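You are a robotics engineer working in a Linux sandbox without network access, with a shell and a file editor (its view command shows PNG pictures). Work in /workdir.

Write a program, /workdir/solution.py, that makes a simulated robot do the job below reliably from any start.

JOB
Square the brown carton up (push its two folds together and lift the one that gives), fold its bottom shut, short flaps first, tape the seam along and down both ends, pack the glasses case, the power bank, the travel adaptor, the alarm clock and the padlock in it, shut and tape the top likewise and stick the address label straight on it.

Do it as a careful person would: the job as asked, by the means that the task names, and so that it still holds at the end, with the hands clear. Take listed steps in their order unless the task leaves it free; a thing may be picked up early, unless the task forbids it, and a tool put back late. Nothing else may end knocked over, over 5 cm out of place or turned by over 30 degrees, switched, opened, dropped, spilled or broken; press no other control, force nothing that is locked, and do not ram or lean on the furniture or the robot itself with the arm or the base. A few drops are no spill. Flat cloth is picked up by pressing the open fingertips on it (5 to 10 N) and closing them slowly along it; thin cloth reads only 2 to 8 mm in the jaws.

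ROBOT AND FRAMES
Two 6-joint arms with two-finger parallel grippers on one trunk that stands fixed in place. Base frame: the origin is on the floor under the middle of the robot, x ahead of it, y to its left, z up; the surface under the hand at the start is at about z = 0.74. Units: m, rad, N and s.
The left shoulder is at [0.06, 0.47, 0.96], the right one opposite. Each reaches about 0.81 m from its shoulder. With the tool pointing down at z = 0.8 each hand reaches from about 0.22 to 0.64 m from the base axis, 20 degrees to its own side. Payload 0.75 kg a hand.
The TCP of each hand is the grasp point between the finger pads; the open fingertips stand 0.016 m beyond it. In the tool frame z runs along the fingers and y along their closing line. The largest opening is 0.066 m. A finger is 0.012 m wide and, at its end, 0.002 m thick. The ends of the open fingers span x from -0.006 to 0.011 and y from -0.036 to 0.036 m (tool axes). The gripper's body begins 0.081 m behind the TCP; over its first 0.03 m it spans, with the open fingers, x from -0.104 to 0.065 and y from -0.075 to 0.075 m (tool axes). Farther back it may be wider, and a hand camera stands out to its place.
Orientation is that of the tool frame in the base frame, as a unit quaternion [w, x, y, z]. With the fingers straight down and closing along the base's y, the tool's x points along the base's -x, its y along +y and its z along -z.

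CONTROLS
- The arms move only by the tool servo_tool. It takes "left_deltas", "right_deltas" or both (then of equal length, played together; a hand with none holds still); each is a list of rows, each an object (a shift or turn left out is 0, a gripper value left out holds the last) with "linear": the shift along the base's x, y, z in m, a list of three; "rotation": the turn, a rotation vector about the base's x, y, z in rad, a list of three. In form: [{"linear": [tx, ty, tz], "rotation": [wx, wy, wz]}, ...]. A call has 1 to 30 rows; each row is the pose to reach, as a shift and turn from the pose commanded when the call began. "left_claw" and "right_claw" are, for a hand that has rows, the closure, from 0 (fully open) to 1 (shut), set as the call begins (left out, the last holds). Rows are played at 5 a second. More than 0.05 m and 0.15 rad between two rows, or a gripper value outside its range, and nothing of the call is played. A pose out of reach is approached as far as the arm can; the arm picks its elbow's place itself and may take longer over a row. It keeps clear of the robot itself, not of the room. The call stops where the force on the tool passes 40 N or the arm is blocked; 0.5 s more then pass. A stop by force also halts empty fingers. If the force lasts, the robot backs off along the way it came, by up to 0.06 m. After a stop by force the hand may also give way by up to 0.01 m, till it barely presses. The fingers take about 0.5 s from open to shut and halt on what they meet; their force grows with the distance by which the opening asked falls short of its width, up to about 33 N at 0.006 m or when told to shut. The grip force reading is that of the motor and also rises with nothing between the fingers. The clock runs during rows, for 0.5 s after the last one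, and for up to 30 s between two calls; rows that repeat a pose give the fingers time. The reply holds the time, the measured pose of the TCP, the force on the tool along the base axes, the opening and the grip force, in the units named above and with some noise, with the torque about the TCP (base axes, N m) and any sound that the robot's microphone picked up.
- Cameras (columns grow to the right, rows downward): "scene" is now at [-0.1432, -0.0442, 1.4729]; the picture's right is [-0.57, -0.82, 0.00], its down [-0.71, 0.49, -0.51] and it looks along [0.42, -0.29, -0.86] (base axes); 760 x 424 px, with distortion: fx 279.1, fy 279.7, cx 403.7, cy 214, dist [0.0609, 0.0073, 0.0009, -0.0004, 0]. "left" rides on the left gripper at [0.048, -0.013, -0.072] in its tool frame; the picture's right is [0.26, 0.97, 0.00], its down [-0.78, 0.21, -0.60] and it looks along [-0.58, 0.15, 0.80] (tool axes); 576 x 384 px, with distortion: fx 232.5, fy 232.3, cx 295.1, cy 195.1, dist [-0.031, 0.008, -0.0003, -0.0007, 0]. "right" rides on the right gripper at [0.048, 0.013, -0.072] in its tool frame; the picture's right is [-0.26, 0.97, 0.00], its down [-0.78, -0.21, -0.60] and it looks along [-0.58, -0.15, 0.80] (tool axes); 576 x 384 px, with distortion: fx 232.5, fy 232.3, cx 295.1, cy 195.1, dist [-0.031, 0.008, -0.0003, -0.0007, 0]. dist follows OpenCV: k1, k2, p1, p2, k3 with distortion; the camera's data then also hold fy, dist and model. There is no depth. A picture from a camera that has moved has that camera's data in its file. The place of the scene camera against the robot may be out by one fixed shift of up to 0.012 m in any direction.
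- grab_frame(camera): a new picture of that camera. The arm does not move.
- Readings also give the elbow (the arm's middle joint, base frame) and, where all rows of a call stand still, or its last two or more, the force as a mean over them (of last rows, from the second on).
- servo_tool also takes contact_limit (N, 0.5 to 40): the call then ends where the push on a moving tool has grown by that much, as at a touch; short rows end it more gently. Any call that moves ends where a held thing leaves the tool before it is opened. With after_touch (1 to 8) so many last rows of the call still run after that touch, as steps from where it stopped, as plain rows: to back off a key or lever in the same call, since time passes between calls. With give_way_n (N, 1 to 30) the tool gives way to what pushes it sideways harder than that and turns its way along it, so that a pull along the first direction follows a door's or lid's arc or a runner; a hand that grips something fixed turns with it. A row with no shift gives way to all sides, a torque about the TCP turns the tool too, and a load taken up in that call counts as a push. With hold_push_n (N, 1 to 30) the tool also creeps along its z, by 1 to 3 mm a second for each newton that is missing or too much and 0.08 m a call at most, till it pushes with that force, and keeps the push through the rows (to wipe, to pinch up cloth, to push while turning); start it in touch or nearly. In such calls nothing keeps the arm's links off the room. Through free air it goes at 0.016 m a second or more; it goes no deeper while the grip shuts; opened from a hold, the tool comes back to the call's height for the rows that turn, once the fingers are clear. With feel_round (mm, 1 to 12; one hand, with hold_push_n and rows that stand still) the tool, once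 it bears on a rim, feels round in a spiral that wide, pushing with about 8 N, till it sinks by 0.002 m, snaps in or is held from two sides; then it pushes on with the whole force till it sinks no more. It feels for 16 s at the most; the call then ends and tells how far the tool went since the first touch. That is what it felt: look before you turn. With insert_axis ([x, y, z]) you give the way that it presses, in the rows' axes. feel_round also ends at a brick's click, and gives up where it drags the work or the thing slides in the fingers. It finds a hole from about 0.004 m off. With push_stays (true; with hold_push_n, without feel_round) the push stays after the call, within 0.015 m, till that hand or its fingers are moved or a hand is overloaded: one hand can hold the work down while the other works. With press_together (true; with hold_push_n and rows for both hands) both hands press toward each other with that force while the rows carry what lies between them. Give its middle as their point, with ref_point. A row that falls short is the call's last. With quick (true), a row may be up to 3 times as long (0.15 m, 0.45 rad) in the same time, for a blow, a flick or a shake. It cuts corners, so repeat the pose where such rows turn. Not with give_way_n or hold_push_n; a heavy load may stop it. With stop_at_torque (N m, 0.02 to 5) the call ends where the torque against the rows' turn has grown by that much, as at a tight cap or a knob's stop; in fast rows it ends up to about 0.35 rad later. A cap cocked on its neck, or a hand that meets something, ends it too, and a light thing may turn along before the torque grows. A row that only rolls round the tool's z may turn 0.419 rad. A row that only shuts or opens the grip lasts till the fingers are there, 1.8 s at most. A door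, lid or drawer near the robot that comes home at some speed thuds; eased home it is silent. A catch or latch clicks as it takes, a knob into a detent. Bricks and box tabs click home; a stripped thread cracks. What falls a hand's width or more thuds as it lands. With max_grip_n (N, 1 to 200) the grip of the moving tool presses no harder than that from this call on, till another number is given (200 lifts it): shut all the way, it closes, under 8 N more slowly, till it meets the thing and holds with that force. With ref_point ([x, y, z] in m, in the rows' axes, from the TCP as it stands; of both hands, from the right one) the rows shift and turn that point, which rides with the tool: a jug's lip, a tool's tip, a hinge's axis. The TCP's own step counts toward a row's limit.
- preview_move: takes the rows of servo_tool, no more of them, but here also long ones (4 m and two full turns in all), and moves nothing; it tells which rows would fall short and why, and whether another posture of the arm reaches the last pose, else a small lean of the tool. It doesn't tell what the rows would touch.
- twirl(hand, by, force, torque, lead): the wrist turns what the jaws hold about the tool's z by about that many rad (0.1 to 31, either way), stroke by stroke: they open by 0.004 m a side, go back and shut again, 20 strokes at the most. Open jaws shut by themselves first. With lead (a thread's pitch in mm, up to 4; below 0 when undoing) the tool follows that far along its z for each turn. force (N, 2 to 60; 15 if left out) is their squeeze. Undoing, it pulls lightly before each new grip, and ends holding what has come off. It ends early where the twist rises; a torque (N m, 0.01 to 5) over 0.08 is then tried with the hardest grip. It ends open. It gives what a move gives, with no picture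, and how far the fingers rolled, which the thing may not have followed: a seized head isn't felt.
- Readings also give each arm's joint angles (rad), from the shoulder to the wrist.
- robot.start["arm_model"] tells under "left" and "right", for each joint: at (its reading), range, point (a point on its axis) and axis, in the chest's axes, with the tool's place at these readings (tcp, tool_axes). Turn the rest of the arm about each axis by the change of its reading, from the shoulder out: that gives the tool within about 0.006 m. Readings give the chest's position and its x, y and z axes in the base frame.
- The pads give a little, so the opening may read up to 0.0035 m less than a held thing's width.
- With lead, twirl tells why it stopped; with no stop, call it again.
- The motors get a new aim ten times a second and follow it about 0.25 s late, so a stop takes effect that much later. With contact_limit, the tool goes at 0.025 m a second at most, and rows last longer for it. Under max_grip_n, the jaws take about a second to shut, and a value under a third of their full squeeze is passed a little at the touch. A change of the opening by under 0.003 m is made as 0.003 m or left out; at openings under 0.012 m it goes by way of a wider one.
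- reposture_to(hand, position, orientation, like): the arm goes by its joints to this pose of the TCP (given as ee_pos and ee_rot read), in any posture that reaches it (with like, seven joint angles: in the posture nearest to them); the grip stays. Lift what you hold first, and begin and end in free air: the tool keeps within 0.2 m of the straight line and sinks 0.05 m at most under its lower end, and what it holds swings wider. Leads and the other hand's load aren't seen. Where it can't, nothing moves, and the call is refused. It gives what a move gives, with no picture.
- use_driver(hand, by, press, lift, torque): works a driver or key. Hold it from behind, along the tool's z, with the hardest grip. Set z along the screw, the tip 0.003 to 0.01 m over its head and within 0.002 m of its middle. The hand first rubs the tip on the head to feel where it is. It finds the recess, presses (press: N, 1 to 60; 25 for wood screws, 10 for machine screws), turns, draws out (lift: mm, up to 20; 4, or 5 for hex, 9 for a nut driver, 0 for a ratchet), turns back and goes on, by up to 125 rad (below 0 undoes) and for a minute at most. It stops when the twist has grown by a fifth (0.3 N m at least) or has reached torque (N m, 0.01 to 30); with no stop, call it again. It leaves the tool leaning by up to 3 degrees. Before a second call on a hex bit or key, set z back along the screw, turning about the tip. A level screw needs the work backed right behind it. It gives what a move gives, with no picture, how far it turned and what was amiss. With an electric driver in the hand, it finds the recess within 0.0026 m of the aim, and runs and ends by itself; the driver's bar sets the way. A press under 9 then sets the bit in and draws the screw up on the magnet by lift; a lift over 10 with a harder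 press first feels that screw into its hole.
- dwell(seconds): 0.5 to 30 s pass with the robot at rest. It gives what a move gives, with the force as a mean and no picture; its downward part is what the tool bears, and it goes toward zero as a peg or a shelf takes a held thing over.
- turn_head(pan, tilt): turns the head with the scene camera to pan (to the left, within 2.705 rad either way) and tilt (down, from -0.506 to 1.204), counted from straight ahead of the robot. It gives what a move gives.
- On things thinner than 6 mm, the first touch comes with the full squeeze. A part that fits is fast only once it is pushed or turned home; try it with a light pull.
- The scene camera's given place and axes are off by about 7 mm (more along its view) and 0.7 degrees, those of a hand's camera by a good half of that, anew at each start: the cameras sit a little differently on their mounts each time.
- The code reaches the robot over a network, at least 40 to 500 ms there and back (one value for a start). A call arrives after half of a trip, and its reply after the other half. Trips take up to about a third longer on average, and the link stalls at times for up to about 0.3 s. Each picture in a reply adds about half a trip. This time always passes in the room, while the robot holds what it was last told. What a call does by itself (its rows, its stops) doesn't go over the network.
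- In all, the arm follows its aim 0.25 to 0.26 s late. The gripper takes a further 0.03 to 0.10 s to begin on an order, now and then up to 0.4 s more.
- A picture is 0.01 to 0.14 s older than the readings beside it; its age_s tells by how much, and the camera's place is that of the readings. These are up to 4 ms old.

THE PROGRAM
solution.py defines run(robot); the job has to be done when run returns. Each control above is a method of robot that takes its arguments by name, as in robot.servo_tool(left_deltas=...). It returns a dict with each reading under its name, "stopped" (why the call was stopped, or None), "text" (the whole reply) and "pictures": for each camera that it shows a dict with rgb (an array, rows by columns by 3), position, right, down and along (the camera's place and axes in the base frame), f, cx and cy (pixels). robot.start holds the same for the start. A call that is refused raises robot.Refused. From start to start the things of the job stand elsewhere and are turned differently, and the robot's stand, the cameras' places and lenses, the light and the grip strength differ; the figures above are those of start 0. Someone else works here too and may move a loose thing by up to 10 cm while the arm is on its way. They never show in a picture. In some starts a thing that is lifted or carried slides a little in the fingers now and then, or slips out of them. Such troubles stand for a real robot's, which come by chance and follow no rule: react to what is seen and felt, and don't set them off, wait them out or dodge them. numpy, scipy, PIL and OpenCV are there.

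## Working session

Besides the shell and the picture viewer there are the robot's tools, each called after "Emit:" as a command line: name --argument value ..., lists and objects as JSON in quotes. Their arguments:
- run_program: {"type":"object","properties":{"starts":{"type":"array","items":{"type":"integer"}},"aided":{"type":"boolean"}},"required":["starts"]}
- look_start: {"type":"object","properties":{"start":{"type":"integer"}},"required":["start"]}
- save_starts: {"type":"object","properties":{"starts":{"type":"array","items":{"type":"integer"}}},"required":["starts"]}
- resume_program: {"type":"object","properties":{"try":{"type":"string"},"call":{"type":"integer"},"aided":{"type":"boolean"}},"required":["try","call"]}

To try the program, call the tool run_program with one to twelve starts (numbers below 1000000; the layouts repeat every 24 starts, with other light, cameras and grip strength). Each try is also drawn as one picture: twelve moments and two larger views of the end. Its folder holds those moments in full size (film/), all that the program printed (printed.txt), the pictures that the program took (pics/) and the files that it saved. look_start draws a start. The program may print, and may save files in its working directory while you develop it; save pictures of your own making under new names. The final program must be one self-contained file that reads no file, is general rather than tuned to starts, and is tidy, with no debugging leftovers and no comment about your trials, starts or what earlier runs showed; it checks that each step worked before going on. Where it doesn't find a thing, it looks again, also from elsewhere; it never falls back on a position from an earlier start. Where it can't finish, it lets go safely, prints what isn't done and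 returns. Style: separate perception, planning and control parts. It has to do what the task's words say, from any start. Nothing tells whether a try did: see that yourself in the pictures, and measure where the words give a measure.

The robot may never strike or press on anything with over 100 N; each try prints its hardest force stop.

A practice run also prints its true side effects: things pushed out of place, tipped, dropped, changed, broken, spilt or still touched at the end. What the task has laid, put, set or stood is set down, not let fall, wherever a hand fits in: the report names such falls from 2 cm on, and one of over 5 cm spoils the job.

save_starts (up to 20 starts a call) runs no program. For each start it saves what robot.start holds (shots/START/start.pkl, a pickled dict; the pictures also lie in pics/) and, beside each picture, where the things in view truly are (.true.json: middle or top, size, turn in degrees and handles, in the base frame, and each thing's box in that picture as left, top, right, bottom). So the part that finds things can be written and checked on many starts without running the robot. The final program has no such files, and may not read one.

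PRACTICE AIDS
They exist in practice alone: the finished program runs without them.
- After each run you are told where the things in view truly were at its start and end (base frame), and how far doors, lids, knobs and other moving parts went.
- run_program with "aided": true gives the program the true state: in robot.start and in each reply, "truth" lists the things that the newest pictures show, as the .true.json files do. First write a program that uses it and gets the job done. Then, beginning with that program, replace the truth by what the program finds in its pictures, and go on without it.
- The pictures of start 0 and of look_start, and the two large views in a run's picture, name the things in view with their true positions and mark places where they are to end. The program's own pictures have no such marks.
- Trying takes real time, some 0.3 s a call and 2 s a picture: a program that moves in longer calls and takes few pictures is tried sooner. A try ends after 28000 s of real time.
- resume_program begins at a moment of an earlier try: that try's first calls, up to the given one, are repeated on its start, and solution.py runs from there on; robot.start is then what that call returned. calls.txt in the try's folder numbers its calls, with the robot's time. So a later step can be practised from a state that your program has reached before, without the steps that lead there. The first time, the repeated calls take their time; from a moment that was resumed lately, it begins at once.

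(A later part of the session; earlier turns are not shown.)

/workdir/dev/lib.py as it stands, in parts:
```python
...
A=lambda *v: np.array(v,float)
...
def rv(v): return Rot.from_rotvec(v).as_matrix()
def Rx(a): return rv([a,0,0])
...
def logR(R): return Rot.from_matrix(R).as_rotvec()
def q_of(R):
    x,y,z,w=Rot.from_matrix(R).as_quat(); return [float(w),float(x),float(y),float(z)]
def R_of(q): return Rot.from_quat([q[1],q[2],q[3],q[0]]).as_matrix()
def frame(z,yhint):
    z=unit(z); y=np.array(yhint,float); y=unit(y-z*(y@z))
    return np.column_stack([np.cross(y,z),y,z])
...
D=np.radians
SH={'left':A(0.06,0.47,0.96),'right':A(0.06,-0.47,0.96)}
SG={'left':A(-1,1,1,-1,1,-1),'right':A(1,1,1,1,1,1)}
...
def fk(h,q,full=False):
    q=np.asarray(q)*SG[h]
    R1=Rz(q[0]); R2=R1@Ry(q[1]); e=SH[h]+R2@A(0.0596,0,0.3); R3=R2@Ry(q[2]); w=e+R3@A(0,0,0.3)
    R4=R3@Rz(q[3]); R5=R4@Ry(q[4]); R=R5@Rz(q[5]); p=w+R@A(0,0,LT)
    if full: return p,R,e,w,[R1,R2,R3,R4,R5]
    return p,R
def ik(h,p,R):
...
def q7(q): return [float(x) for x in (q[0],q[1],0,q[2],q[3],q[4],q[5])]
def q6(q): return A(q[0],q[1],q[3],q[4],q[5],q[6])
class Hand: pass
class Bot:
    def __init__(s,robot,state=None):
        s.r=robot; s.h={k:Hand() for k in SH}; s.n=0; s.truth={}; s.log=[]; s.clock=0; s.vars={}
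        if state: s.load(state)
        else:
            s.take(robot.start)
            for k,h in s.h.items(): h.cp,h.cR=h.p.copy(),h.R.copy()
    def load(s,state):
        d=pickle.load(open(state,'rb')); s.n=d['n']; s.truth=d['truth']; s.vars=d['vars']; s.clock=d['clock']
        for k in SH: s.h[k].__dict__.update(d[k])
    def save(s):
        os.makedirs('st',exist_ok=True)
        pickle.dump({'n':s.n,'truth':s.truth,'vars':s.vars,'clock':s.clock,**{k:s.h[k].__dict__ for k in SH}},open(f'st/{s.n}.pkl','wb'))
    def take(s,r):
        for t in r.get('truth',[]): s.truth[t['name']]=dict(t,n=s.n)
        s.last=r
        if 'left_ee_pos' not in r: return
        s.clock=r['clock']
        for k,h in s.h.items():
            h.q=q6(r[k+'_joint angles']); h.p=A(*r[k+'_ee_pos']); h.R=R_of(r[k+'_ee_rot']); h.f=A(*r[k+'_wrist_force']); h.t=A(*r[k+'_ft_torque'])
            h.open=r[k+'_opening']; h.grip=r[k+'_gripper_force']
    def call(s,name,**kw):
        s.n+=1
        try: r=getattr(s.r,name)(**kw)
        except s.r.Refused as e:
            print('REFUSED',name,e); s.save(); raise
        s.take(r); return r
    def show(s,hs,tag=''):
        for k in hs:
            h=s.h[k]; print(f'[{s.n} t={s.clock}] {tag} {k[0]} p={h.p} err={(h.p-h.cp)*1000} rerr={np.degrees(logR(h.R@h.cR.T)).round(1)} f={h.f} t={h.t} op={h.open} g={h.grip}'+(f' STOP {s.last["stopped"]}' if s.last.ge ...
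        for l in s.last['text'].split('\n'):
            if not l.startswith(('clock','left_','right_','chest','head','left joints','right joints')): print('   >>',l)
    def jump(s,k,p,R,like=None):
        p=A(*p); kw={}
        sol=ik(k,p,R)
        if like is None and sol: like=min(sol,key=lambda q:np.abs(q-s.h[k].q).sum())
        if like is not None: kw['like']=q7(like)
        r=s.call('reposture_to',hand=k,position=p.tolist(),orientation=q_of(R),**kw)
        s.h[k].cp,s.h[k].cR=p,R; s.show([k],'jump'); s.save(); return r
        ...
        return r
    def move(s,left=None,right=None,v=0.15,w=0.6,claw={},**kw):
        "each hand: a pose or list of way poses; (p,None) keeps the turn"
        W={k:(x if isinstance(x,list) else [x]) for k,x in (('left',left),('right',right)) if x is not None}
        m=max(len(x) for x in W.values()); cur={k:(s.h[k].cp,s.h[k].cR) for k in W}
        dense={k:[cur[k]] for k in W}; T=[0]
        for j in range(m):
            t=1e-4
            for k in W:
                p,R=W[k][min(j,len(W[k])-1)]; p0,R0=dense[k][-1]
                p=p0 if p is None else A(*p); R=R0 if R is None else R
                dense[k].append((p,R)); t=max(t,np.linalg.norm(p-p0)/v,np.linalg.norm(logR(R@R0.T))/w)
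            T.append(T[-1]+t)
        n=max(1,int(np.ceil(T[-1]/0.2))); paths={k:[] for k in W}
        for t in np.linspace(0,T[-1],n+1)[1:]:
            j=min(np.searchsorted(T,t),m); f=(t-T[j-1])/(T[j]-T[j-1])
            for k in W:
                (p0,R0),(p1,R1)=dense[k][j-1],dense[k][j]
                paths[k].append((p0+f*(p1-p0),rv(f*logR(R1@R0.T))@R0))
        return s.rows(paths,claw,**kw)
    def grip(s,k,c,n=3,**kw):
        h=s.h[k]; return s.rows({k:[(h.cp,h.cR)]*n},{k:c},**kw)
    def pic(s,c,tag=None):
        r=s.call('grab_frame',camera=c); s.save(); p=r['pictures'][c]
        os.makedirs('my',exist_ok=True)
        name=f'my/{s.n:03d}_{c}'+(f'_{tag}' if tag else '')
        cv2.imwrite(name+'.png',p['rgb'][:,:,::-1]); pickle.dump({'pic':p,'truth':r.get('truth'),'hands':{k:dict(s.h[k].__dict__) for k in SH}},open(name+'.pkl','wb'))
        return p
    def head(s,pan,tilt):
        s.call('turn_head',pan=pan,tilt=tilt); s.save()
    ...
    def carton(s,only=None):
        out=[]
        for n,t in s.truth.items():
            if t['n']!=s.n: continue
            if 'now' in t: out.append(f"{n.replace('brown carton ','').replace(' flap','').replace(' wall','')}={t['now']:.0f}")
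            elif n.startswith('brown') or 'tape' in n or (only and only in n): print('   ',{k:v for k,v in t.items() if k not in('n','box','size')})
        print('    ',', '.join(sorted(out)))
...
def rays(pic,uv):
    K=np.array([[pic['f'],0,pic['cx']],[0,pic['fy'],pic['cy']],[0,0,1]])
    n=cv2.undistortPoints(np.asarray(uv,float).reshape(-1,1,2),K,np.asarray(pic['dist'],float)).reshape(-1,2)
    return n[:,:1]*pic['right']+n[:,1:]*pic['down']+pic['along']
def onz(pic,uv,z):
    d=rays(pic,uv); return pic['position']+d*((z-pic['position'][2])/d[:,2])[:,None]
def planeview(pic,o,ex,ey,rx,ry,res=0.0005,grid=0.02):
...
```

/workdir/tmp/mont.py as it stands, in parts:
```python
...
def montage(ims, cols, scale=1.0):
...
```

Emit:
run_program --starts '[14,38]' --aided true

```text
start 14: the program ran to its end; ended at 109 s after 102 calls; force stops 0; side effects: none; picture: runs/006_start14/film.png
truly, at the start (base frame, m): brown carton middle [0.497, -0.145, 0.742], turned -90.0 degrees; glasses case middle [0.437, 0.213, 0.757], turned -2.0 degrees; brown carton inside top [0.455, -0.145, 0.841], turned -90.0 degrees; power bank middle [0.427, 0.128, 0.751], turned 3.0 degrees; travel adaptor middle [0.559, 0.03, 0.759], turned -88.0 degrees; alarm clock middle [0.487, 0.043, 0.752], turned -95.0 degrees; padlock middle [0.41, 0.307, 0.749], turned -45.0 degrees; address label middle [0.63, 0.168, 0.815], turned -90.0 degrees; brown carton left bottom flap middle [0.403, -0.117, 0.749], turned to 0.0 degrees (shut 90.0, open 0.0); brown carton front bottom flap middle [0.399, -0.145, 0.742], turned to 0.0 degrees (shut 90.0, open 0.0); label feeder middle [0.648, 0.168, 0.777], turned -90.0 degrees; brown carton left wall middle [0.497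, -0.117, 0.749], turned to 2.0 degrees (shut 90.0, open 0.0); brown carton back bottom flap middle [0.399, -0.34, 0.752], turned to 0.0 degrees (shut 90.0, open 0.0); brown carton right bottom flap middle [0.403, -0.368, 0.745], turned to -0.0 degrees (shut 90.0, open 0.0)
truly, at the end (base frame, m): brown carton middle [0.497, -0.145, 0.742], turned -90.0 degrees; glasses case middle [0.437, 0.213, 0.757], turned -2.0 degrees; brown carton inside top [0.455, -0.145, 0.841], turned -90.0 degrees; power bank middle [0.427, 0.128, 0.751], turned 3.0 degrees; travel adaptor middle [0.559, 0.03, 0.759], turned -88.0 degrees; alarm clock middle [0.487, 0.043, 0.752], turned -95.0 degrees; padlock middle [0.41, 0.307, 0.749], turned -45.0 degrees; address label middle [0.63, 0.168, 0.815], turned -90.0 degrees; red tape gun middle [0.511, -0.57, 0.769], turned 5.0 degrees; brown carton right bottom flap middle [0.403, -0.368, 0.745], turned to -0.0 degrees (shut 90.0, open 0.0); brown carton back bottom flap middle [0.399, -0.34, 0.752], turned to 0.0 degrees (shut 90.0, open 0.0); brown carton back wall middle [0.497, -0.34, 0.752], turned to 178.0 degrees (shut 90.0, open 0.0); folded teal t-shirt middle [0.519, 0.855, 0.771], turned -89.0 degrees; folded teal t-shirt middle [0.511, 0.846, 0.75], turned -91.0 degrees
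truly, parts that move: brown carton left bottom flap turns from 90 (shut) to 0 (open) degrees: 0 at the start, 0 to 0 on the way, 0 at the end; brown carton front bottom flap turns from 90 (shut) to 0 (open) degrees: 0 at the start, 0 to 0 on the way, 0 at the end; brown carton left wall turns from 90 (shut) to 0 (open) degrees: 2 at the start, 2 to 2 on the way, 2 at the end; brown carton back bottom flap turns from 90 (shut) to 0 (open) degrees: 0 at the start, 0 to 0 on the way, 0 at the end; brown carton right bottom flap turns from 90 (shut) to 0 (open) degrees: -0 at the start, -0 to -0 on the way, -0 at the end; brown carton left top flap turns from 90 (shut) to 0 (open) degrees: 0 at the start, 0 to 0 on the way, 0 at the end; brown carton front top flap turns from 90 (shut) to 0 (open) degrees: 0 at the start, 0 to 0 on the way, 0 at the end; brown carton back wall turns from 90 (shut) to 0 (open) degrees: 178 at the start, 178 to 178 on the way, 178 at the end

start 38: the program ran to its end; ended at 79 s after 102 calls; force stops 0; side effects: none; picture: runs/006_start38/film.png
truly, at the start (base frame, m): glasses case middle [0.437, 0.213, 0.757], turned -2.0 degrees; brown carton inside top [0.455, -0.145, 0.841], turned -90.0 degrees; power bank middle [0.427, 0.128, 0.751], turned 3.0 degrees; travel adaptor middle [0.559, 0.03, 0.759], turned -88.0 degrees; alarm clock middle [0.487, 0.043, 0.752], turned -95.0 degrees; padlock middle [0.41, 0.307, 0.749], turned -45.0 degrees; address label middle [0.63, 0.168, 0.815], turned -90.0 degrees; brown carton left bottom flap middle [0.403, -0.117, 0.749], turned to 0.0 degrees (shut 90.0, open 0.0); brown carton front bottom flap middle [0.399, -0.145, 0.742], turned to 0.0 degrees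 (shut 90.0, open 0.0); brown carton left wall middle [0.497, -0.117, 0.749], turned to 2.0 degrees (shut 90.0, open 0.0); brown carton back bottom flap middle [0.399, -0.34, 0.752], turned to 0.0 degrees (shut 90.0, open 0.0); brown carton left top flap middle [0.591, -0.117, 0.749], turned to 0.0 degrees (shut 90.0, open 0.0); label feeder middle [0.648, 0.168, 0.777], turned -90.0 degrees; brown carton back wall middle [0.497, -0.34, 0.752], turned to 178.0 degrees (shut 90.0, open 0.0); brown carton front top flap middle [0.595, -0.145, 0.742], turned to 0.0 degrees (shut 90.0, open 0.0)
truly, at the end (base frame, m): brown carton middle [0.497, -0.145, 0.742], turned -90.0 degrees; glasses case middle [0.437, 0.213, 0.757], turned -2.0 degrees; brown carton inside top [0.455, -0.145, 0.841], turned -90.0 degrees; power bank middle [0.427, 0.128, 0.751], turned 3.0 degrees; travel adaptor middle [0.559, 0.03, 0.759], turned -88.0 degrees; alarm clock middle [0.487, 0.043, 0.752], turned -95.0 degrees; padlock middle [0.41, 0.307, 0.749], turned -45.0 degrees; address label middle [0.63, 0.168, 0.815], turned -90.0 degrees; red tape gun middle [0.511, -0.57, 0.769], turned 5.0 degrees; brown carton right bottom flap middle [0.403, -0.368, 0.745], turned to -0.0 degrees (shut 90.0, open 0.0); brown carton back bottom flap middle [0.399, -0.34, 0.752], turned to 0.0 degrees (shut 90.0, open 0.0); brown carton right wall middle [0.497, -0.368, 0.745], turned to 2.0 degrees (shut 90.0, open 0.0); brown carton back wall middle [0.497, -0.34, 0.752], turned to 178.0 degrees (shut 90.0, open 0.0); folded teal t-shirt middle [0.519, 0.855, 0.771], turned -89.0 degrees; folded teal t-shirt middle [0.511, 0.846, 0.75], turned -91.0 degrees
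truly, parts that move: brown carton left bottom flap turns from 90 (shut) to 0 (open) degrees: 0 at the start, 0 to 0 on the way, 0 at the end; brown carton front bottom flap turns from 90 (shut) to 0 (open) degrees: 0 at the start, 0 to 0 on the way, 0 at the end; brown carton left wall turns from 90 (shut) to 0 (open) degrees: 2 at the start, 2 to 2 on the way, 2 at the end; brown carton back bottom flap turns from 90 (shut) to 0 (open) degrees: 0 at the start, 0 to 0 on the way, 0 at the end; brown carton left top flap turns from 90 (shut) to 0 (open) degrees: 0 at the start, 0 to 0 on the way, 0 at the end; brown carton back wall turns from 90 (shut) to 0 (open) degrees: 178 at the start, 178 to 178 on the way, 178 at the end; brown carton front top flap turns from 90 (shut) to 0 (open) degrees: 0 at the start, 0 to 0 on the way, 0 at the end; brown carton back top flap turns from 90 (shut) to 0 (open) degrees: 0 at the start, 0 to 0 on the way, 0 at the end
```

```bash
cd /workdir; python3 - <<'E'
import sys,glob; sys.path[:0]=['dev','tmp']
from lib import *; from mont import *
ims=[]
fs=sorted(glob.glob('runs/006_start14/my/*.pkl'))
for f in fs[1:25:3]+fs[26:49:6]:
    d=pickle.load(open(f,'rb')); p=d['pic']
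    ims.append(planeview(p,A(0.497,-0.145,0.75),A(0,-1,0),A(-1,0,0),(-0.2,0.4),(-0.22,0.22),res=0.0014,grid=0.05))
cv2.imwrite('tmp/v.png',montage(ims,4))
E
```

```text
(no output)
```

View /workdir/tmp/v.png

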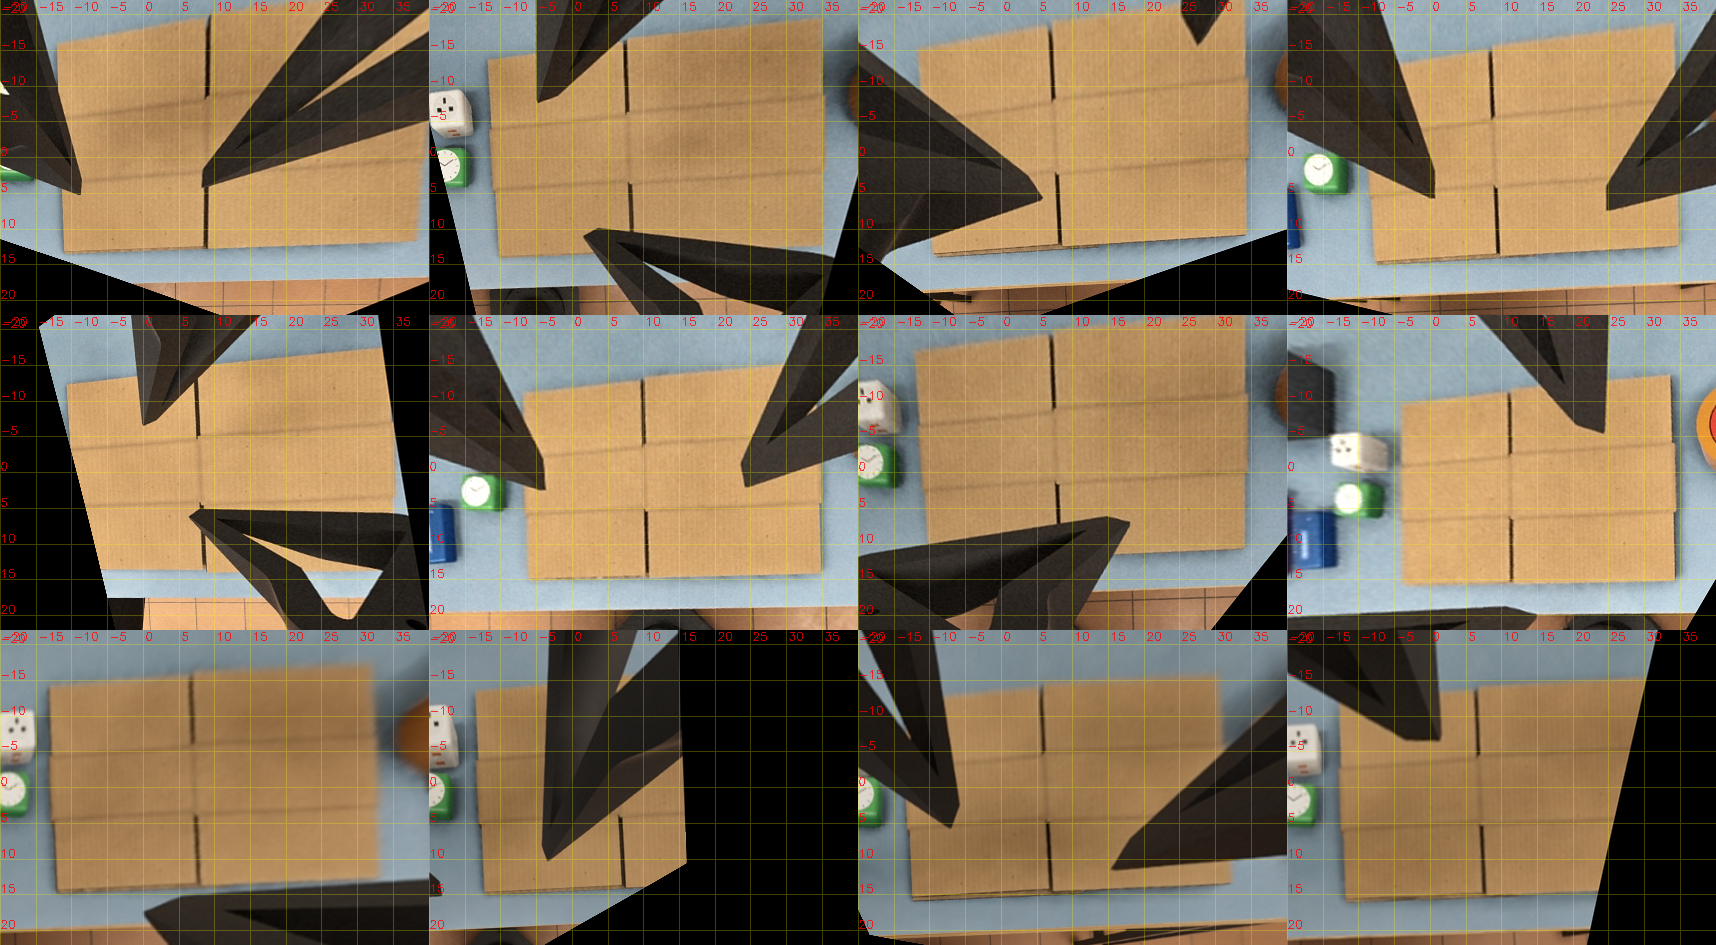

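```bash
cd /workdir; cat > dev/calib0.py <<'E'
import sys,glob; sys.path[:0]=['/workdir/dev','/workdir/tmp']
from lib import *; from mont import *
from scipy.optimize import least_squares
from scipy.spatial import ConvexHull
def bpoints(p,C):
    im=cv2.GaussianBlur(p['rgb'].astype(np.float32),(0,0),0.8); r,g,b=im[...,0],im[...,1],im[...,2]; s=r+g+b+1
    w=(r-b)/s
    card=(w>0.10)&(s>200)&(w<0.36); blue=(w<0.0)&(s>230)&(w>-0.2)
    n,lab,st,cen=cv2.connectedComponentsWithStats(card.astype(np.uint8))
    ys,xs=np.nonzero(card); P=onz(p,np.c_[xs,ys],0.75); ins=(np.abs(P[:,0]-C[0])<0.1)&(np.abs(P[:,1]-C[1]+0.0975)<0.18)
    cnt=np.bincount(lab[ys,xs][ins],minlength=n); keep=(cnt>0.3*st[:,4])&(cnt>100); keep[0]=False; card=keep[lab]
    v=cv2.GaussianBlur(r-b,(0,0),0.6); gx=cv2.Sobel(v,5,1,0);gy=cv2.Sobel(v,5,0,1)
    edge=card&~cv2.erode(card.astype(np.uint8),np.ones((3,3))).astype(bool)
    ys,xs=np.nonzero(edge); ys=ys[::2];xs=xs[::2]; N=-np.c_[gx[ys,xs],gy[ys,xs]]; N/=np.linalg.norm(N,axis=1,keepdims=True)+1e-9
    t=np.arange(-5,7.01,0.25); U=(xs[:,None]+N[:,:1]*t).astype(np.float32); V=(ys[:,None]+N[:,1:]*t).astype(np.float32)
    prof=cv2.remap(v,U,V,cv2.INTER_LINEAR); ok=cv2.remap(blue.astype(np.uint8),U[:,-1:],V[:,-1:],cv2.INTER_NEAREST)[:,0]>0
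    ok&=cv2.remap(card.astype(np.uint8),U[:,:1],V[:,:1],cv2.INTER_NEAREST)[:,0]>0
    mid=(prof[:,0]+prof[:,-1])/2; k=(prof>mid[:,None]).sum(1)-0.5; tt=t[0]+k*0.25
    E=(np.c_[xs,ys]+N*tt[:,None])[ok]
    dark=cv2.morphologyEx(s,cv2.MORPH_BLACKHAT,np.ones((13,13)))
    near=cv2.morphologyEx(card.astype(np.uint8),cv2.MORPH_CLOSE,np.ones((13,13))); near=cv2.erode(near,np.ones((9,9)))>0
    ys,xs=np.nonzero(near&(dark>0.35*cv2.dilate(s,np.ones((13,13))))); 
    return E,np.c_[xs,ys][::2].astype(float)
def norm_pts(p,uv):
    if len(uv)==0: return np.zeros((0,3))
    return rays(p,uv)@np.array([p['right'],p['down'],p['along']]).T
def model(C,g):
    # g: half depth, left end, right end
    d,l,r=g[:3]
    pts=[(sx*d,y,z) for sx in(-1,1) for y,z in [(l,0.7405),(l,0.747),(-0.07,0.7535),(r,0.7535),(r,0.747),(-0.125,0.7405)]]
    return np.array(pts)+A(C[0],C[1],0)
def resid(Rc,pc,En,Sn,C,g,f):
    M=(model(C,g)-pc)@Rc
    M=M/np.maximum(M[:,2:],0.01); H=ConvexHull(M[:,:2]).equations
    r1=(En@H.T).max(1)*f
    d=Sn@Rc.T; P=pc+d*((0.7535-pc[2])/d[:,2])[:,None]
    r2=(P[:,1]-C[1]-g[3])/np.linalg.norm(P-pc,axis=1)*f*0.3
    return np.r_[r1,r2]
G0=A(0.146,0.125,-0.32,-0.07)
def load(run,C):
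    out=[]
    for f in sorted(glob.glob(run+'/my/*.pkl')):
        d=pickle.load(open(f,'rb')); p=d['pic']; k=f.split('_')[-1][:-4]
        E,S=bpoints(p,C); Rc=np.array([p['right'],p['down'],p['along']]).T
        o=dict(k=k,p=p,E=E,S=S,En=norm_pts(p,E),Sn=norm_pts(p,S),Rc=Rc,pc=p['position'],h=d['hands'].get(k),f=f)
        x=np.zeros(6)
        for sc in (20,6,2,0.7):
            fun=lambda x: np.r_[resid(rv(x[:3])@Rc,o['pc']+x[3:],o['En'],o['Sn'],C,G0,p['f']),x[:3]/0.1*sc,x[3:]/0.02*sc]
            sol=least_squares(fun,x,loss='cauchy',f_scale=sc,x_scale=[1,1,1,.3,.3,.3]); x=sol.x
        r=fun(x)[:len(E)]; o['x']=x; o['in']=np.mean(np.abs(r)<1.5); o['cov']=np.sqrt(np.diag(np.linalg.inv(sol.jac.T@sol.jac)))
        out.append(o)
    return out
if __name__=='__main__':
    C=A(0.497,-0.145); 
    for run in ['runs/006_start14','runs/006_start38']:
        O=load(run,C); pickle.dump(O,open('tmp/'+run.split('/')[1]+'.pkl','wb'))
        if run.endswith('14'):
          for o in O[::2]: print(o['k'],len(o['E']),round(o['in'],2),np.degrees(o['x'][:3]).round(1),(o['x'][3:]*1000).round(0),np.degrees(o['cov'][:3]).round(2))
E
python3 dev/calib0.py
```

```text
scene 246 1.0 [1.6 0.6 0.2] [-8. -7. 25.] [0.31 0.22 0.2 ]
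right 402 0.88 [ 2.7  4.  -1.7] [ 1.  4. 11.] [0.09 0.14 0.05]
right 392 0.89 [ 3.8  2.5 -3.3] [ 6. -4. 16.] [0.13 0.17 0.09]
right 276 1.0 [ 3.2  3.2 -2.7] [ 5.  0. 10.] [0.21 0.21 0.08]
right 467 0.85 [ 4.7  2.3 -2.8] [-6. -6.  9.] [0.14 0.1  0.06]
right 388 0.99 [ 5.   1.8 -2.2] [-4. -5. 13.] [0.18 0.12 0.08]
right 456 0.86 [ 4.4  1.9 -3.4] [ 4. -7. 15.] [0.11 0.16 0.07]
right 453 0.9 [ 4.6 -1.4 -4. ] [-3. -8. 10.] [0.07 0.25 0.06]
right 373 0.93 [ 6.1  0.4 -1.5] [  1. -16.   9.] [0.2  0.23 0.06]
right 476 0.84 [ 4.8  1.5 -2.4] [-3. -9.  0.] [0.13 0.29 0.07]
right 380 0.97 [ 3.7  2.9 -3.5] [-11. -12.  -0.] [0.09 0.1  0.09]
right 387 0.89 [ 5.8 -0.8 -1.4] [ -2. -16.  -4.] [0.11 0.23 0.06]
right 359 0.97 [ 5.1 -1.9 -1. ] [ -2. -14.  13.] [0.19 0.2  0.08]
left 270 0.92 [ 0.7  0.7 -2.7] [ 9.  9. 10.] [0.19 0.27 0.14]
left 312 0.85 [-0.7  0.5 -3. ] [8. 8. 5.] [0.11 0.36 0.11]
left 372 0.82 [-1.2 -1.2 -2.1] [-2.  3.  0.] [0.16 0.3  0.08]
left 376 0.87 [ 0.  -0.  -2.7] [1. 2. 2.] [0.41 0.19 0.06]
left 256 0.79 [-3.8 -0.2 -3. ] [ 3. 17. -5.] [3.6  0.28 0.18]
left 387 0.88 [ 0.7 -0.5 -2.9] [5. 2. 2.] [0.06 0.25 0.06]
left 363 0.91 [ 0.5 -0.6 -2.7] [3. 2. 3.] [0.11 0.11 0.07]
left 315 0.93 [ 0.2 -0.4 -2.5] [4. 1. 9.] [0.19 0.2  0.1 ]
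left 363 0.93 [ 0.3 -0.4 -2.8] [3. 5. 5.] [0.12 0.17 0.07]
left 246 0.91 [ 1.  -0.2 -2.1] [9. 2. 6.] [0.42 0.43 0.14]
left 341 0.87 [ 1.5  0.2 -1.9] [ 4. -0.  4.] [0.09 0.11 0.1 ]
left 418 0.79 [ 0.7 -2.3 -3.2] [-4.  3.  1.] [0.12 0.3  0.11]
```

```bash
cd /workdir; cat > dev/calib1.py <<'E'
from calib0 import *
C=A(0.497,-0.145)
def axes(h,q):
    p,R,e,w,Rs=fk(h,q,True); s=SG[h]
    ax=[A(0,0,1),Rs[0][:,1],Rs[1][:,1],Rs[2][:,2],Rs[3][:,1],R[:,2]]; pt=[SH[h],SH[h],e,w,w,w]
    return p,R,e,w,[a*x for a,x in zip(ax,s)],pt
def gtorque(h,q):
    p,R,e,w,ax,pt=axes(h,q)
    ms=[(0.8,SH[h]+(e-SH[h])*0.7,2),(0.32,e+(w-e)*0.35,3),(0.41,e+(w-e)*0.83,4),(0.115,w+R[:,2]*0.047,5),(0.55,w+R@A(-0.012,0,0.1),6)]
    return np.array([sum(np.cross(c-pt[j],A(0,0,-9.81*m))@ax[j] for m,c,n in ms if j<n) for j in range(6)])
def campose(o,dq,m):
    k=o['k']; q=o['h']['q']; p0,R0=fk(k,q); p1,R1=fk(k,q+dq)
    Rc=R1@rv(m[:3])@R0.T@o['Rc']; pc=p1+R1@(R0.T@(o['pc']-p0)+m[3:]); return Rc,pc
if __name__=='__main__':
  for run in ['006_start14','006_start38']:
    O=pickle.load(open(f'tmp/{run}.pkl','rb'))
    for k in ['right','left']:
        S=[o for o in O if o['k']==k and o['in']>0.75]
        for o in S: o['g']=gtorque(k,o['h']['q']); o['En']=o['En'][::3]; o['Sn']=o['Sn'][::4]
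        print(run,k,len(S),'g range',np.array([o['g'] for o in S]).min(0).round(2),np.array([o['g'] for o in S]).max(0).round(2))
        for mode in ['off','off+comp','off+comp+back']:
            def fun(x,sc):
                r=[]
                for o in S:
                    dq=x[:6].copy()
                    if 'comp' in mode: dq+=x[12:18]*o['g']
                    if 'back' in mode: dq+=x[18:24]*np.tanh(o['g']/0.03)
                    Rc,pc=campose(o,dq,x[6:12]); r.append(resid(Rc,pc,o['En'],o['Sn'],C,G0+x[24:28],o['p']['f']))
                return np.r_[np.concatenate(r),sc*3*x/np.r_[[0.05]*6,[0.007]*3,[0.003]*3,[0.05]*6,[0.02]*6,[0.005]*4]]
            x=np.zeros(28)
            for sc in (8,2,1): x=least_squares(fun,x,args=(sc,),loss='cauchy',f_scale=sc,max_nfev=12).x
            r=fun(x,1)[:-28]
            print(' ',mode,'med',np.median(np.abs(r)).round(2),'p90',np.percentile(np.abs(r),90).round(2),'off',np.degrees(x[:6]).round(2),'cam',np.degrees(x[6:9]).round(2),(x[9:12]*1000).round(1),'geo',G0+x[24:28])
            if 'comp' in mode: print('       comp deg/Nm',np.degrees(x[12:18]).round(2),'back',np.degrees(x[18:24]).round(2))
E
time python3 dev/calib1.py
```

```text
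006_start14 right 23 g range [ 0.    1.26  2.91 -0.29 -0.21 -0.03] [0.   8.12 3.39 0.36 0.21 0.03]
  off med 0.42 p90 1.51 off [-1.38 -0.19  0.15  4.5  -0.45 -0.04] cam [-0.4  -0.28  0.  ] [ 3.9  0.  -2.9] geo [ 0.1454  0.1243 -0.3143 -0.0673]
  off+comp med 0.4 p90 1.48 off [-1.4  -0.63  0.25  4.48 -0.47 -0.06] cam [-0.39 -0.29  0.  ] [ 3.9  0.1 -1.9] geo [ 0.1456  0.1239 -0.3146 -0.0676]
       comp deg/Nm [-0.    0.03  0.03  0.35  0.37 -3.35] back [-0.  0. -0. -0.  0.  0.]
  off+comp+back med 0.4 p90 1.47 off [-1.41 -0.57  0.24  4.49 -0.48 -0.07] cam [-0.38 -0.3   0.  ] [ 3.9  0.1 -1.9] geo [ 0.1456  0.1238 -0.3147 -0.0677]
       comp deg/Nm [-0.    0.03  0.03  0.44  0.43 -0.29] back [-0.   -0.07  0.04 -0.02 -0.01 -0.13]
006_start14 left 24 g range [ 0.    6.06  3.26 -0.38 -0.03 -0.04] [0.   8.7  3.62 0.26 0.35 0.04]
  off med 0.38 p90 1.65 off [-0.07 -0.11 -0.22 -0.34  0.58 -2.66] cam [-0.33 -0.17 -0.  ] [-0.8 -1.9  5.3] geo [ 0.1453  0.1238 -0.31   -0.0672]
  off+comp med 0.37 p90 1.57 off [-0.04  0.04 -0.93 -0.36  0.63 -2.68] cam [-0.33 -0.15  0.  ] [-1.1 -2.   6.6] geo [ 0.1452  0.1228 -0.3103 -0.068 ]
       comp deg/Nm [ 0.   -0.02  0.16  0.26  0.22  4.09] back [-0.  0.  0.  0. -0.  0.]
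  off+comp+back med 0.37 p90 1.58 off [-0.04  0.05 -0.88 -0.35  0.65 -2.69] cam [-0.33 -0.15  0.  ] [-1.1 -2.   6.5] geo [ 0.1452  0.1228 -0.3104 -0.068 ]
       comp deg/Nm [ 0.   -0.02  0.17  0.31  0.24  0.28] back [-0.    0.01 -0.08 -0.01 -0.02  0.15]
006_start38 right 23 g range [ 0.    1.27  2.91 -0.3  -0.2  -0.03] [0.   8.11 3.39 0.35 0.21 0.03]
  off med 0.52 p90 1.81 off [-1.3  -0.23  0.31  4.51 -0.52 -0.25] cam [-0.49  0.34 -0.01] [1.5 4.1 3. ] geo [ 0.1457  0.1253 -0.315  -0.0669]
  off+comp med 0.47 p90 1.8 off [-1.3  -0.74  1.04  4.48 -0.51 -0.25] cam [-0.45  0.39 -0.01] [1.2 4.3 3.9] geo [ 0.1462  0.1253 -0.3153 -0.0672]
       comp deg/Nm [ 0.    0.03 -0.17  0.58  0.1   0.68] back [-0. -0.  0. -0.  0.  0.]
  off+comp+back med 0.48 p90 1.79 off [-1.3  -0.66  0.97  4.49 -0.49 -0.25] cam [-0.45  0.39 -0.01] [1.2 4.3 4. ] geo [ 0.1461  0.1254 -0.3152 -0.0672]
       comp deg/Nm [ 0.    0.03 -0.18  0.51  0.18 -0.1 ] back [ 0.   -0.07  0.08  0.02 -0.01  0.06]
006_start38 left 24 g range [ 0.    6.05  3.26 -0.38 -0.03 -0.04] [0.   8.69 3.63 0.25 0.35 0.04]
  off med 0.49 p90 2.32 off [ 0.05  0.39 -0.68 -0.33  0.68 -2.45] cam [ 0.29  0.5  -0.01] [0.6 1.5 0.2] geo [ 0.1445  0.1228 -0.3099 -0.0668]
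  off+comp med 0.47 p90 2.22 off [ 0.15  0.75 -1.44 -0.33  0.69 -2.44] cam [ 0.27  0.5  -0.01] [0.4 1.2 2.1] geo [ 0.1447  0.1206 -0.3125 -0.069 ]
       comp deg/Nm [-0.   -0.04  0.14  0.29  0.55  2.96] back [-0.  0. -0.  0. -0. -0.]
  off+comp+back med 0.47 p90 2.22 off [ 0.14  0.65 -1.32 -0.32  0.71 -2.44] cam [ 0.27  0.5  -0.01] [0.4 1.2 2.1] geo [ 0.1447  0.1207 -0.3125 -0.0691]
       comp deg/Nm [-0.   -0.04  0.13  0.28  0.61  0.27] back [-0.    0.07 -0.08 -0.   -0.04  0.11]
real	1m14.886s
user	1m26.890s
sys	0m0.737s
```

```bash
cd /workdir; cat > dev/calib2.py <<'E'
from calib1 import *
for k in ['right','left']:
  for run in ['006_start14','006_start38']:
    O=[o for o in pickle.load(open(f'tmp/{run}.pkl','rb')) if o['k']==k]
    E=[];G=[];S=[];F=[]
    for a,o in zip(O,O[1:]):
        h=o['h']; qc=min(ik(k,h['cp'],h['cR']),key=lambda q:np.abs(q-h['q']).sum())
        E.append(h['q']-qc);G.append(gtorque(k,h['q']));S.append(np.clip((h['q']-a['h']['q'])/0.03,-1,1)); F.append(np.r_[fk(k,h['q'])[0]-h['p']])
    E,G,S=map(np.array,(E,G,S)); print(k,run,'fk err',np.abs(F).max(0))
    for j in range(6):
        X=np.c_[G[:,j],S[:,j],np.ones(len(G))]; c=np.linalg.lstsq(X,E[:,j],rcond=None)[0]
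        print('  j',j,'mrad: per Nm, friction, const',(c*1000).round(2),'res',(np.std(E[:,j]-X@c)*1000).round(2),'mean',(E[:,j].mean()*1000).round(1),'Gmean',G[:,j].mean().round(2))
E
python3 dev/calib2.py
```

```text
right 006_start14 fk err [0.0007 0.0005 0.0008]
  j 0 mrad: per Nm, friction, const [ 0.   -2.33  0.49] res 2.24 mean 0.9 Gmean 0.0
  j 1 mrad: per Nm, friction, const [  3.3  -11.6   -2.44] res 3.34 mean 14.5 Gmean 4.7
  j 2 mrad: per Nm, friction, const [ 1.93 -8.01  1.12] res 2.28 mean 7.8 Gmean 3.17
  j 3 mrad: per Nm, friction, const [ 8.96 -5.51 -2.59] res 2.21 mean -1.6 Gmean -0.01
  j 4 mrad: per Nm, friction, const [ 6.75 -4.53  0.22] res 3.21 mean 0.4 Gmean 0.02
  j 5 mrad: per Nm, friction, const [71.07 -3.35 -0.5 ] res 3.24 mean -0.0 Gmean 0.01
right 006_start38 fk err [0.0005 0.0005 0.0007]
  j 0 mrad: per Nm, friction, const [ 0.   -1.99  0.28] res 1.94 mean 0.6 Gmean 0.0
  j 1 mrad: per Nm, friction, const [  2.65 -11.11   0.07] res 3.62 mean 14.0 Gmean 4.7
  j 2 mrad: per Nm, friction, const [-0.53 -7.56 10.14] res 2.34 mean 9.0 Gmean 3.17
  j 3 mrad: per Nm, friction, const [14.02 -3.97 -1.41] res 2.39 mean -0.7 Gmean -0.01
  j 4 mrad: per Nm, friction, const [18.77 -3.69 -0.07] res 2.4 mean 0.2 Gmean 0.02
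  j 5 mrad: per Nm, friction, const [44.19 -2.81  0.18] res 2.16 mean 0.5 Gmean 0.01
left 006_start14 fk err [0.0007 0.0006 0.0009]
  j 0 mrad: per Nm, friction, const [0.   1.07 0.31] res 2.98 mean 0.4 Gmean 0.0
  j 1 mrad: per Nm, friction, const [  3.33 -16.81  -3.38] res 6.21 mean 23.8 Gmean 7.69
  j 2 mrad: per Nm, friction, const [ 28.11  -6.56 -87.55] res 5.11 mean 8.3 Gmean 3.4
  j 3 mrad: per Nm, friction, const [12.16 -4.13 -0.49] res 2.99 mean -0.8 Gmean -0.07
  j 4 mrad: per Nm, friction, const [10.27 -4.27 -0.46] res 4.27 mean 1.5 Gmean 0.16
  j 5 mrad: per Nm, friction, const [-5.59 -3.99 -0.4 ] res 2.76 mean 0.1 Gmean 0.02
left 006_start38 fk err [0.0008 0.0007 0.001 ]
  j 0 mrad: per Nm, friction, const [0.   0.86 0.11] res 2.42 mean 0.2 Gmean 0.0
  j 1 mrad: per Nm, friction, const [  2.92 -17.08  -0.74] res 5.65 mean 23.2 Gmean 7.69
  j 2 mrad: per Nm, friction, const [ 2.4  -7.89  0.17] res 4.83 mean 8.8 Gmean 3.4
  j 3 mrad: per Nm, friction, const [14.39 -5.49 -0.41] res 2.51 mean -0.6 Gmean -0.07
  j 4 mrad: per Nm, friction, const [13.4  -3.98 -0.48] res 3.98 mean 2.1 Gmean 0.16
  j 5 mrad: per Nm, friction, const [53.34 -3.96 -1.28] res 2.82 mean 0.3 Gmean 0.02
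```

```bash
cd /workdir
python3 - <<'E'
s=open('dev/lib.py').read()
s=s.replace('''class Hand: pass''','''def jaxes(h,q):
    p,R,e,w,Rs=fk(h,q,True); s=SG[h]
    ax=[A(0,0,1),Rs[0][:,1],Rs[1][:,1],Rs[2][:,2],Rs[3][:,1],R[:,2]]; pt=[SH[h],SH[h],e,w,w,w]
    return p,R,e,w,np.array([a*x for a,x in zip(ax,s)]),np.array(pt)
def gtorque(h,q,load=None):
    p,R,e,w,ax,pt=jaxes(h,q)
    ms=[(0.8,SH[h]+(e-SH[h])*0.7,2),(0.32,e+(w-e)*0.35,3),(0.41,e+(w-e)*0.83,4),(0.115,w+R[:,2]*0.047,5),(0.55,w+R@A(-0.012,0,0.1),6)]
    if load: ms.append((load[0],p+R@load[1],6))
    t=np.zeros(6)
    for m,c,n in ms: t[:n]+=(np.cross(c-pt[:n],A(0,0,-9.81*m))*ax[:n]).sum(1)
    return t
COMP=A(0.01,0.003,0.0026,0.013,0.013,0.03)
def near(h,p,R,q):
    s=ik(h,p,R)
    if not s: raise ValueError(f'no ik {h} {p} {R[:,2]}')
    return min(s,key=lambda x:np.abs(x-q).sum())
OFF14={'right':D([-1.35,-0.2,0.2,4.5,-0.5,-0.1]),'left':D([0,0.1,-0.4,-0.34,0.6,-2.55])}
class Hand: pass''')
s=s.replace('''            for k,h in s.h.items(): h.cp,h.cR=h.p.copy(),h.R.copy()
''','''            for k,h in s.h.items():
                h.cp,h.cR=h.rp.copy(),h.rR.copy(); h.dp,h.dR=h.p,h.R; h.dq=h.q+h.off; h.dir=np.zeros(6); h.load=None
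''')
s=s.replace('''s.vars={}
''','''s.vars={}
        for k in SH: s.h[k].off=OFF14[k]
''',1)
s=s.replace('''h.p=A(*r[k+'_ee_pos']); h.R=R_of(r[k+'_ee_rot']);''','''h.rp=A(*r[k+'_ee_pos']); h.rR=R_of(r[k+'_ee_rot']); p0,R0=fk(k,h.q); h.p,h.R=fk(k,h.q+h.off); h.p=h.p+h.rp-p0;''')
s=s.replace('''err={(h.p-h.cp)*1000} rerr={np.degrees(logR(h.R@h.cR.T)).round(1)}''','''err={((h.p-h.dp)*1000).round(1)} rerr={np.degrees(logR(h.R@h.dR.T)).round(1)}''')
i=s.index('    def jump('); j=s.index('    def move(')
s=s[:i]+'''    def aim(s,k,p,R,q=None):
        h=s.h[k]; q=near(k,p,R,h.dq) if q is None else q
        h.dir=np.clip(h.dir+(q-h.dq)/0.003,-1,1); h.dq=q; h.dp,h.dR=p,R
        g=gtorque(k,q,h.load); fr=A(2,5+1.3*abs(g[1]),3+1.3*abs(g[2]),3,3,3)*1e-3*0.85
        qc=q-h.off-COMP*g+fr*h.dir
        return qc
    def jump(s,k,p,R,like=None):
        p=A(*p); h=s.h[k]; qc=s.aim(k,p,R,like); cp,cR=fk(k,qc)
        r=s.call('reposture_to',hand=k,position=cp.tolist(),orientation=q_of(cR),like=q7(qc))
        h.cp,h.cR=cp,cR; s.show([k],'jump'); s.save(); return r
    def rows(s,paths,claw={},quiet=False,**kw):
        "paths: hand -> list of poses (one per row)"
        n=max(len(v) for v in paths.values())
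        for i in range(0,n,30):
            a=dict(kw)
            for k,v in paths.items():
                h=s.h[k]; v=[fk(k,s.aim(k,A(*p),R)) for p,R in (v+[v[-1]]*(n-len(v)))[i:i+30]]
                a[k+'_deltas']=[{'linear':(p-h.cp).tolist(),'rotation':logR(R@h.cR.T).tolist()} for p,R in v]
                if k in claw and i==0: a[k+'_claw']=float(claw[k])
                h.np_,h.nR=v[-1]
            r=s.call('servo_tool',**a)
            for k in paths: h=s.h[k]; h.cp,h.cR=A(*h.np_),h.nR
            if not quiet or r['stopped']: s.show(paths,'rows')
            if r['stopped']:
                for k in paths:
                    h=s.h[k]; h.dp,h.dR,h.dq=h.p,h.R,h.q+h.off; h.dir=np.zeros(6); h.cp,h.cR=fk(k,h.q-COMP*gtorque(k,h.q,h.load))
            s.save()
            if r['stopped']: break
        return r
'''+s[j:]
s=s.replace("cur={k:(s.h[k].cp,s.h[k].cR) for k in W}","cur={k:(s.h[k].dp,s.h[k].dR) for k in W}")
s=s.replace("s.rows({k:[(h.cp,h.cR)]*n}","s.rows({k:[(h.dp,h.dR)]*n}")
s=s.replace('''p=r['pictures'][c]
''','''p=dict(r['pictures'][c])
        if c in SH:
            h=s.h[c]; p0,R0=fk(c,h.q); p1,R1=fk(c,h.q+h.off); Q=R1@R0.T; p['raw']={a:p[a] for a in('position','right','down','along')}
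            p['position']=p1+Q@(p['position']-p0)
            for a in('right','down','along'): p[a]=Q@p[a]
''')
s+='''
def begin(robot,state=None):
    import sys,glob
    sys.stdout=open('log.txt','w',buffering=1)
    if state: state=glob.glob(f'/workdir/runs/{state[0]:03d}_*/st/{state[1]}.pkl')[0]
    return Bot(robot,state)
DOWN=frame([0,0,-1],[0,1,0])
'''
open('dev/lib.py','w').write(s)
E
cat > dev/log <<'E'
#!/bin/bash
d=$(ls -dt /workdir/runs/*/ | head -1); echo $d; cat $d/log.txt | sed 's/  */ /g' | tail -${1:-100}; cat $d/printed.txt | tail -8
E
chmod +x dev/log
cat > solution.py <<'E'
import sys; sys.path.insert(0,'/workdir/dev')
from lib import *
def run(robot):
    b=begin(robot); b.head(-0.3,0.9)
    RL=frame([0.1,-0.25,-1],[0,1,0]); RR=Rx(D(20))@DOWN
    tipL=A(0,0,0.016); tipR=A(0,-0.033,0.016)
    b.grip('left',1)
    b.jump('left',A(0.46,-0.012,0.82)-RL@tipL,RL)
    b.jump('right',A(0.465,-0.475,0.82)-RR@tipR,RR)
    b.pic('right'); b.pic('left')
    b.move(left=(A(0.46,-0.012,0.745)-RL@tipL,RL),right=(A(0.465,-0.475,0.743)-RR@tipR,RR),v=0.06)
    b.pic('right'); b.pic('scene'); b.carton()
    hinge=A(0.465,-0.27,0.743)
    b.move(right=(A(0.465,-0.455,0.743)-RR@tipR,RR),v=0.03); b.pic('scene'); b.carton()
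    for a in (5,10,20,40,60,80,90):
        b.move(right=(hinge+0.185*A(0,-np.cos(D(a)),np.sin(D(a)))+A(0,0,-0.003*min(a/5,5))-RR@tipR,RR),v=0.06); b.pic('scene'); b.carton()
E
```

```text
(no output)
```

Emit:
run_program --starts '[14]' --aided true

```text
start 14: the program ran to its end; ended at 28 s after 25 calls; force stops 0; side effects: post carton left is still touched; picture: runs/007_start14/film.png
truly, at the start (base frame, m): brown carton middle [0.497, -0.145, 0.742], turned -90.0 degrees; glasses case middle [0.437, 0.213, 0.757], turned -2.0 degrees; brown carton inside top [0.455, -0.145, 0.841], turned -90.0 degrees; power bank middle [0.427, 0.128, 0.751], turned 3.0 degrees; travel adaptor middle [0.559, 0.03, 0.759], turned -88.0 degrees; alarm clock middle [0.487, 0.043, 0.752], turned -95.0 degrees; padlock middle [0.41, 0.307, 0.749], turned -45.0 degrees; address label middle [0.63, 0.168, 0.815], turned -90.0 degrees; brown carton left bottom flap middle [0.403, -0.117, 0.749], turned to 0.0 degrees (shut 90.0, open 0.0); brown carton front bottom flap middle [0.399, -0.145, 0.742], turned to 0.0 degrees (shut 90.0, open 0.0); label feeder middle [0.648, 0.168, 0.777], turned -90.0 degrees; brown carton left wall middle [0.497, -0.117, 0.749], turned to 2.0 degrees (shut 90.0, open 0.0); brown carton back bottom flap middle [0.399, -0.34, 0.752], turned to 0.0 degrees (shut 90.0, open 0.0); brown carton right bottom flap middle [0.403, -0.368, 0.745], turned to -0.0 degrees (shut 90.0, open 0.0)
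truly, at the end (base frame, m): brown carton middle [0.498, -0.139, 0.742], turned -90.0 degrees; glasses case middle [0.437, 0.213, 0.757], turned -2.0 degrees; brown carton inside top [0.456, -0.139, 0.841], turned -90.0 degrees; power bank middle [0.427, 0.128, 0.751], turned 3.0 degrees; travel adaptor middle [0.559, 0.03, 0.759], turned -88.0 degrees; alarm clock middle [0.487, 0.043, 0.752], turned -95.0 degrees; padlock middle [0.41, 0.307, 0.749], turned -45.0 degrees; address label middle [0.63, 0.168, 0.815], turned -90.0 degrees; brown carton left wall middle [0.498, -0.112, 0.749], turned to 2.0 degrees (shut 90.0, open 0.0); brown carton left bottom flap middle [0.404, -0.111, 0.749], turned to 0.0 degrees (shut 90.0, open 0.0); brown carton front bottom flap middle [0.4, -0.139, 0.742], turned to 0.0 degrees (shut 90.0, open 0.0); brown carton left top flap middle [0.592, -0.112, 0.749], turned to 0.0 degrees (shut 90.0, open 0.0); brown carton front top flap middle [0.595, -0.14, 0.742], turned to -0.0 degrees (shut 90.0, open 0.0); brown carton back wall middle [0.496, -0.334, 0.752], turned to 178.0 degrees (shut 90.0, open 0.0); brown carton back bottom flap middle [0.399, -0.333, 0.752], turned to 0.0 degrees (shut 90.0, open 0.0); brown carton right bottom flap middle [0.402, -0.361, 0.745], turned to -0.0 degrees (shut 90.0, open 0.0)
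truly, parts that move: brown carton left bottom flap turns from 90 (shut) to 0 (open) degrees: 0 at the start, 0 to 0 on the way, 0 at the end; brown carton front bottom flap turns from 90 (shut) to 0 (open) degrees: 0 at the start, 0 to 0 on the way, 0 at the end; brown carton left wall turns from 90 (shut) to 0 (open) degrees: 2 at the start, 2 to 2 on the way, 2 at the end; brown carton back bottom flap turns from 90 (shut) to 0 (open) degrees: 0 at the start, 0 to 0 on the way, 0 at the end; brown carton right bottom flap turns from 90 (shut) to 0 (open) degrees: -0 at the start, -0 to -0 on the way, -0 at the end; brown carton left top flap turns from 90 (shut) to 0 (open) degrees: 0 at the start, 0 to 0 on the way, 0 at the end; brown carton front top flap turns from 90 (shut) to 0 (open) degrees: 0 at the start, 0 to 0 on the way, -0 at the end; brown carton back wall turns from 90 (shut) to 0 (open) degrees: 178 at the start, 178 to 178 on the way, 178 at the end
```

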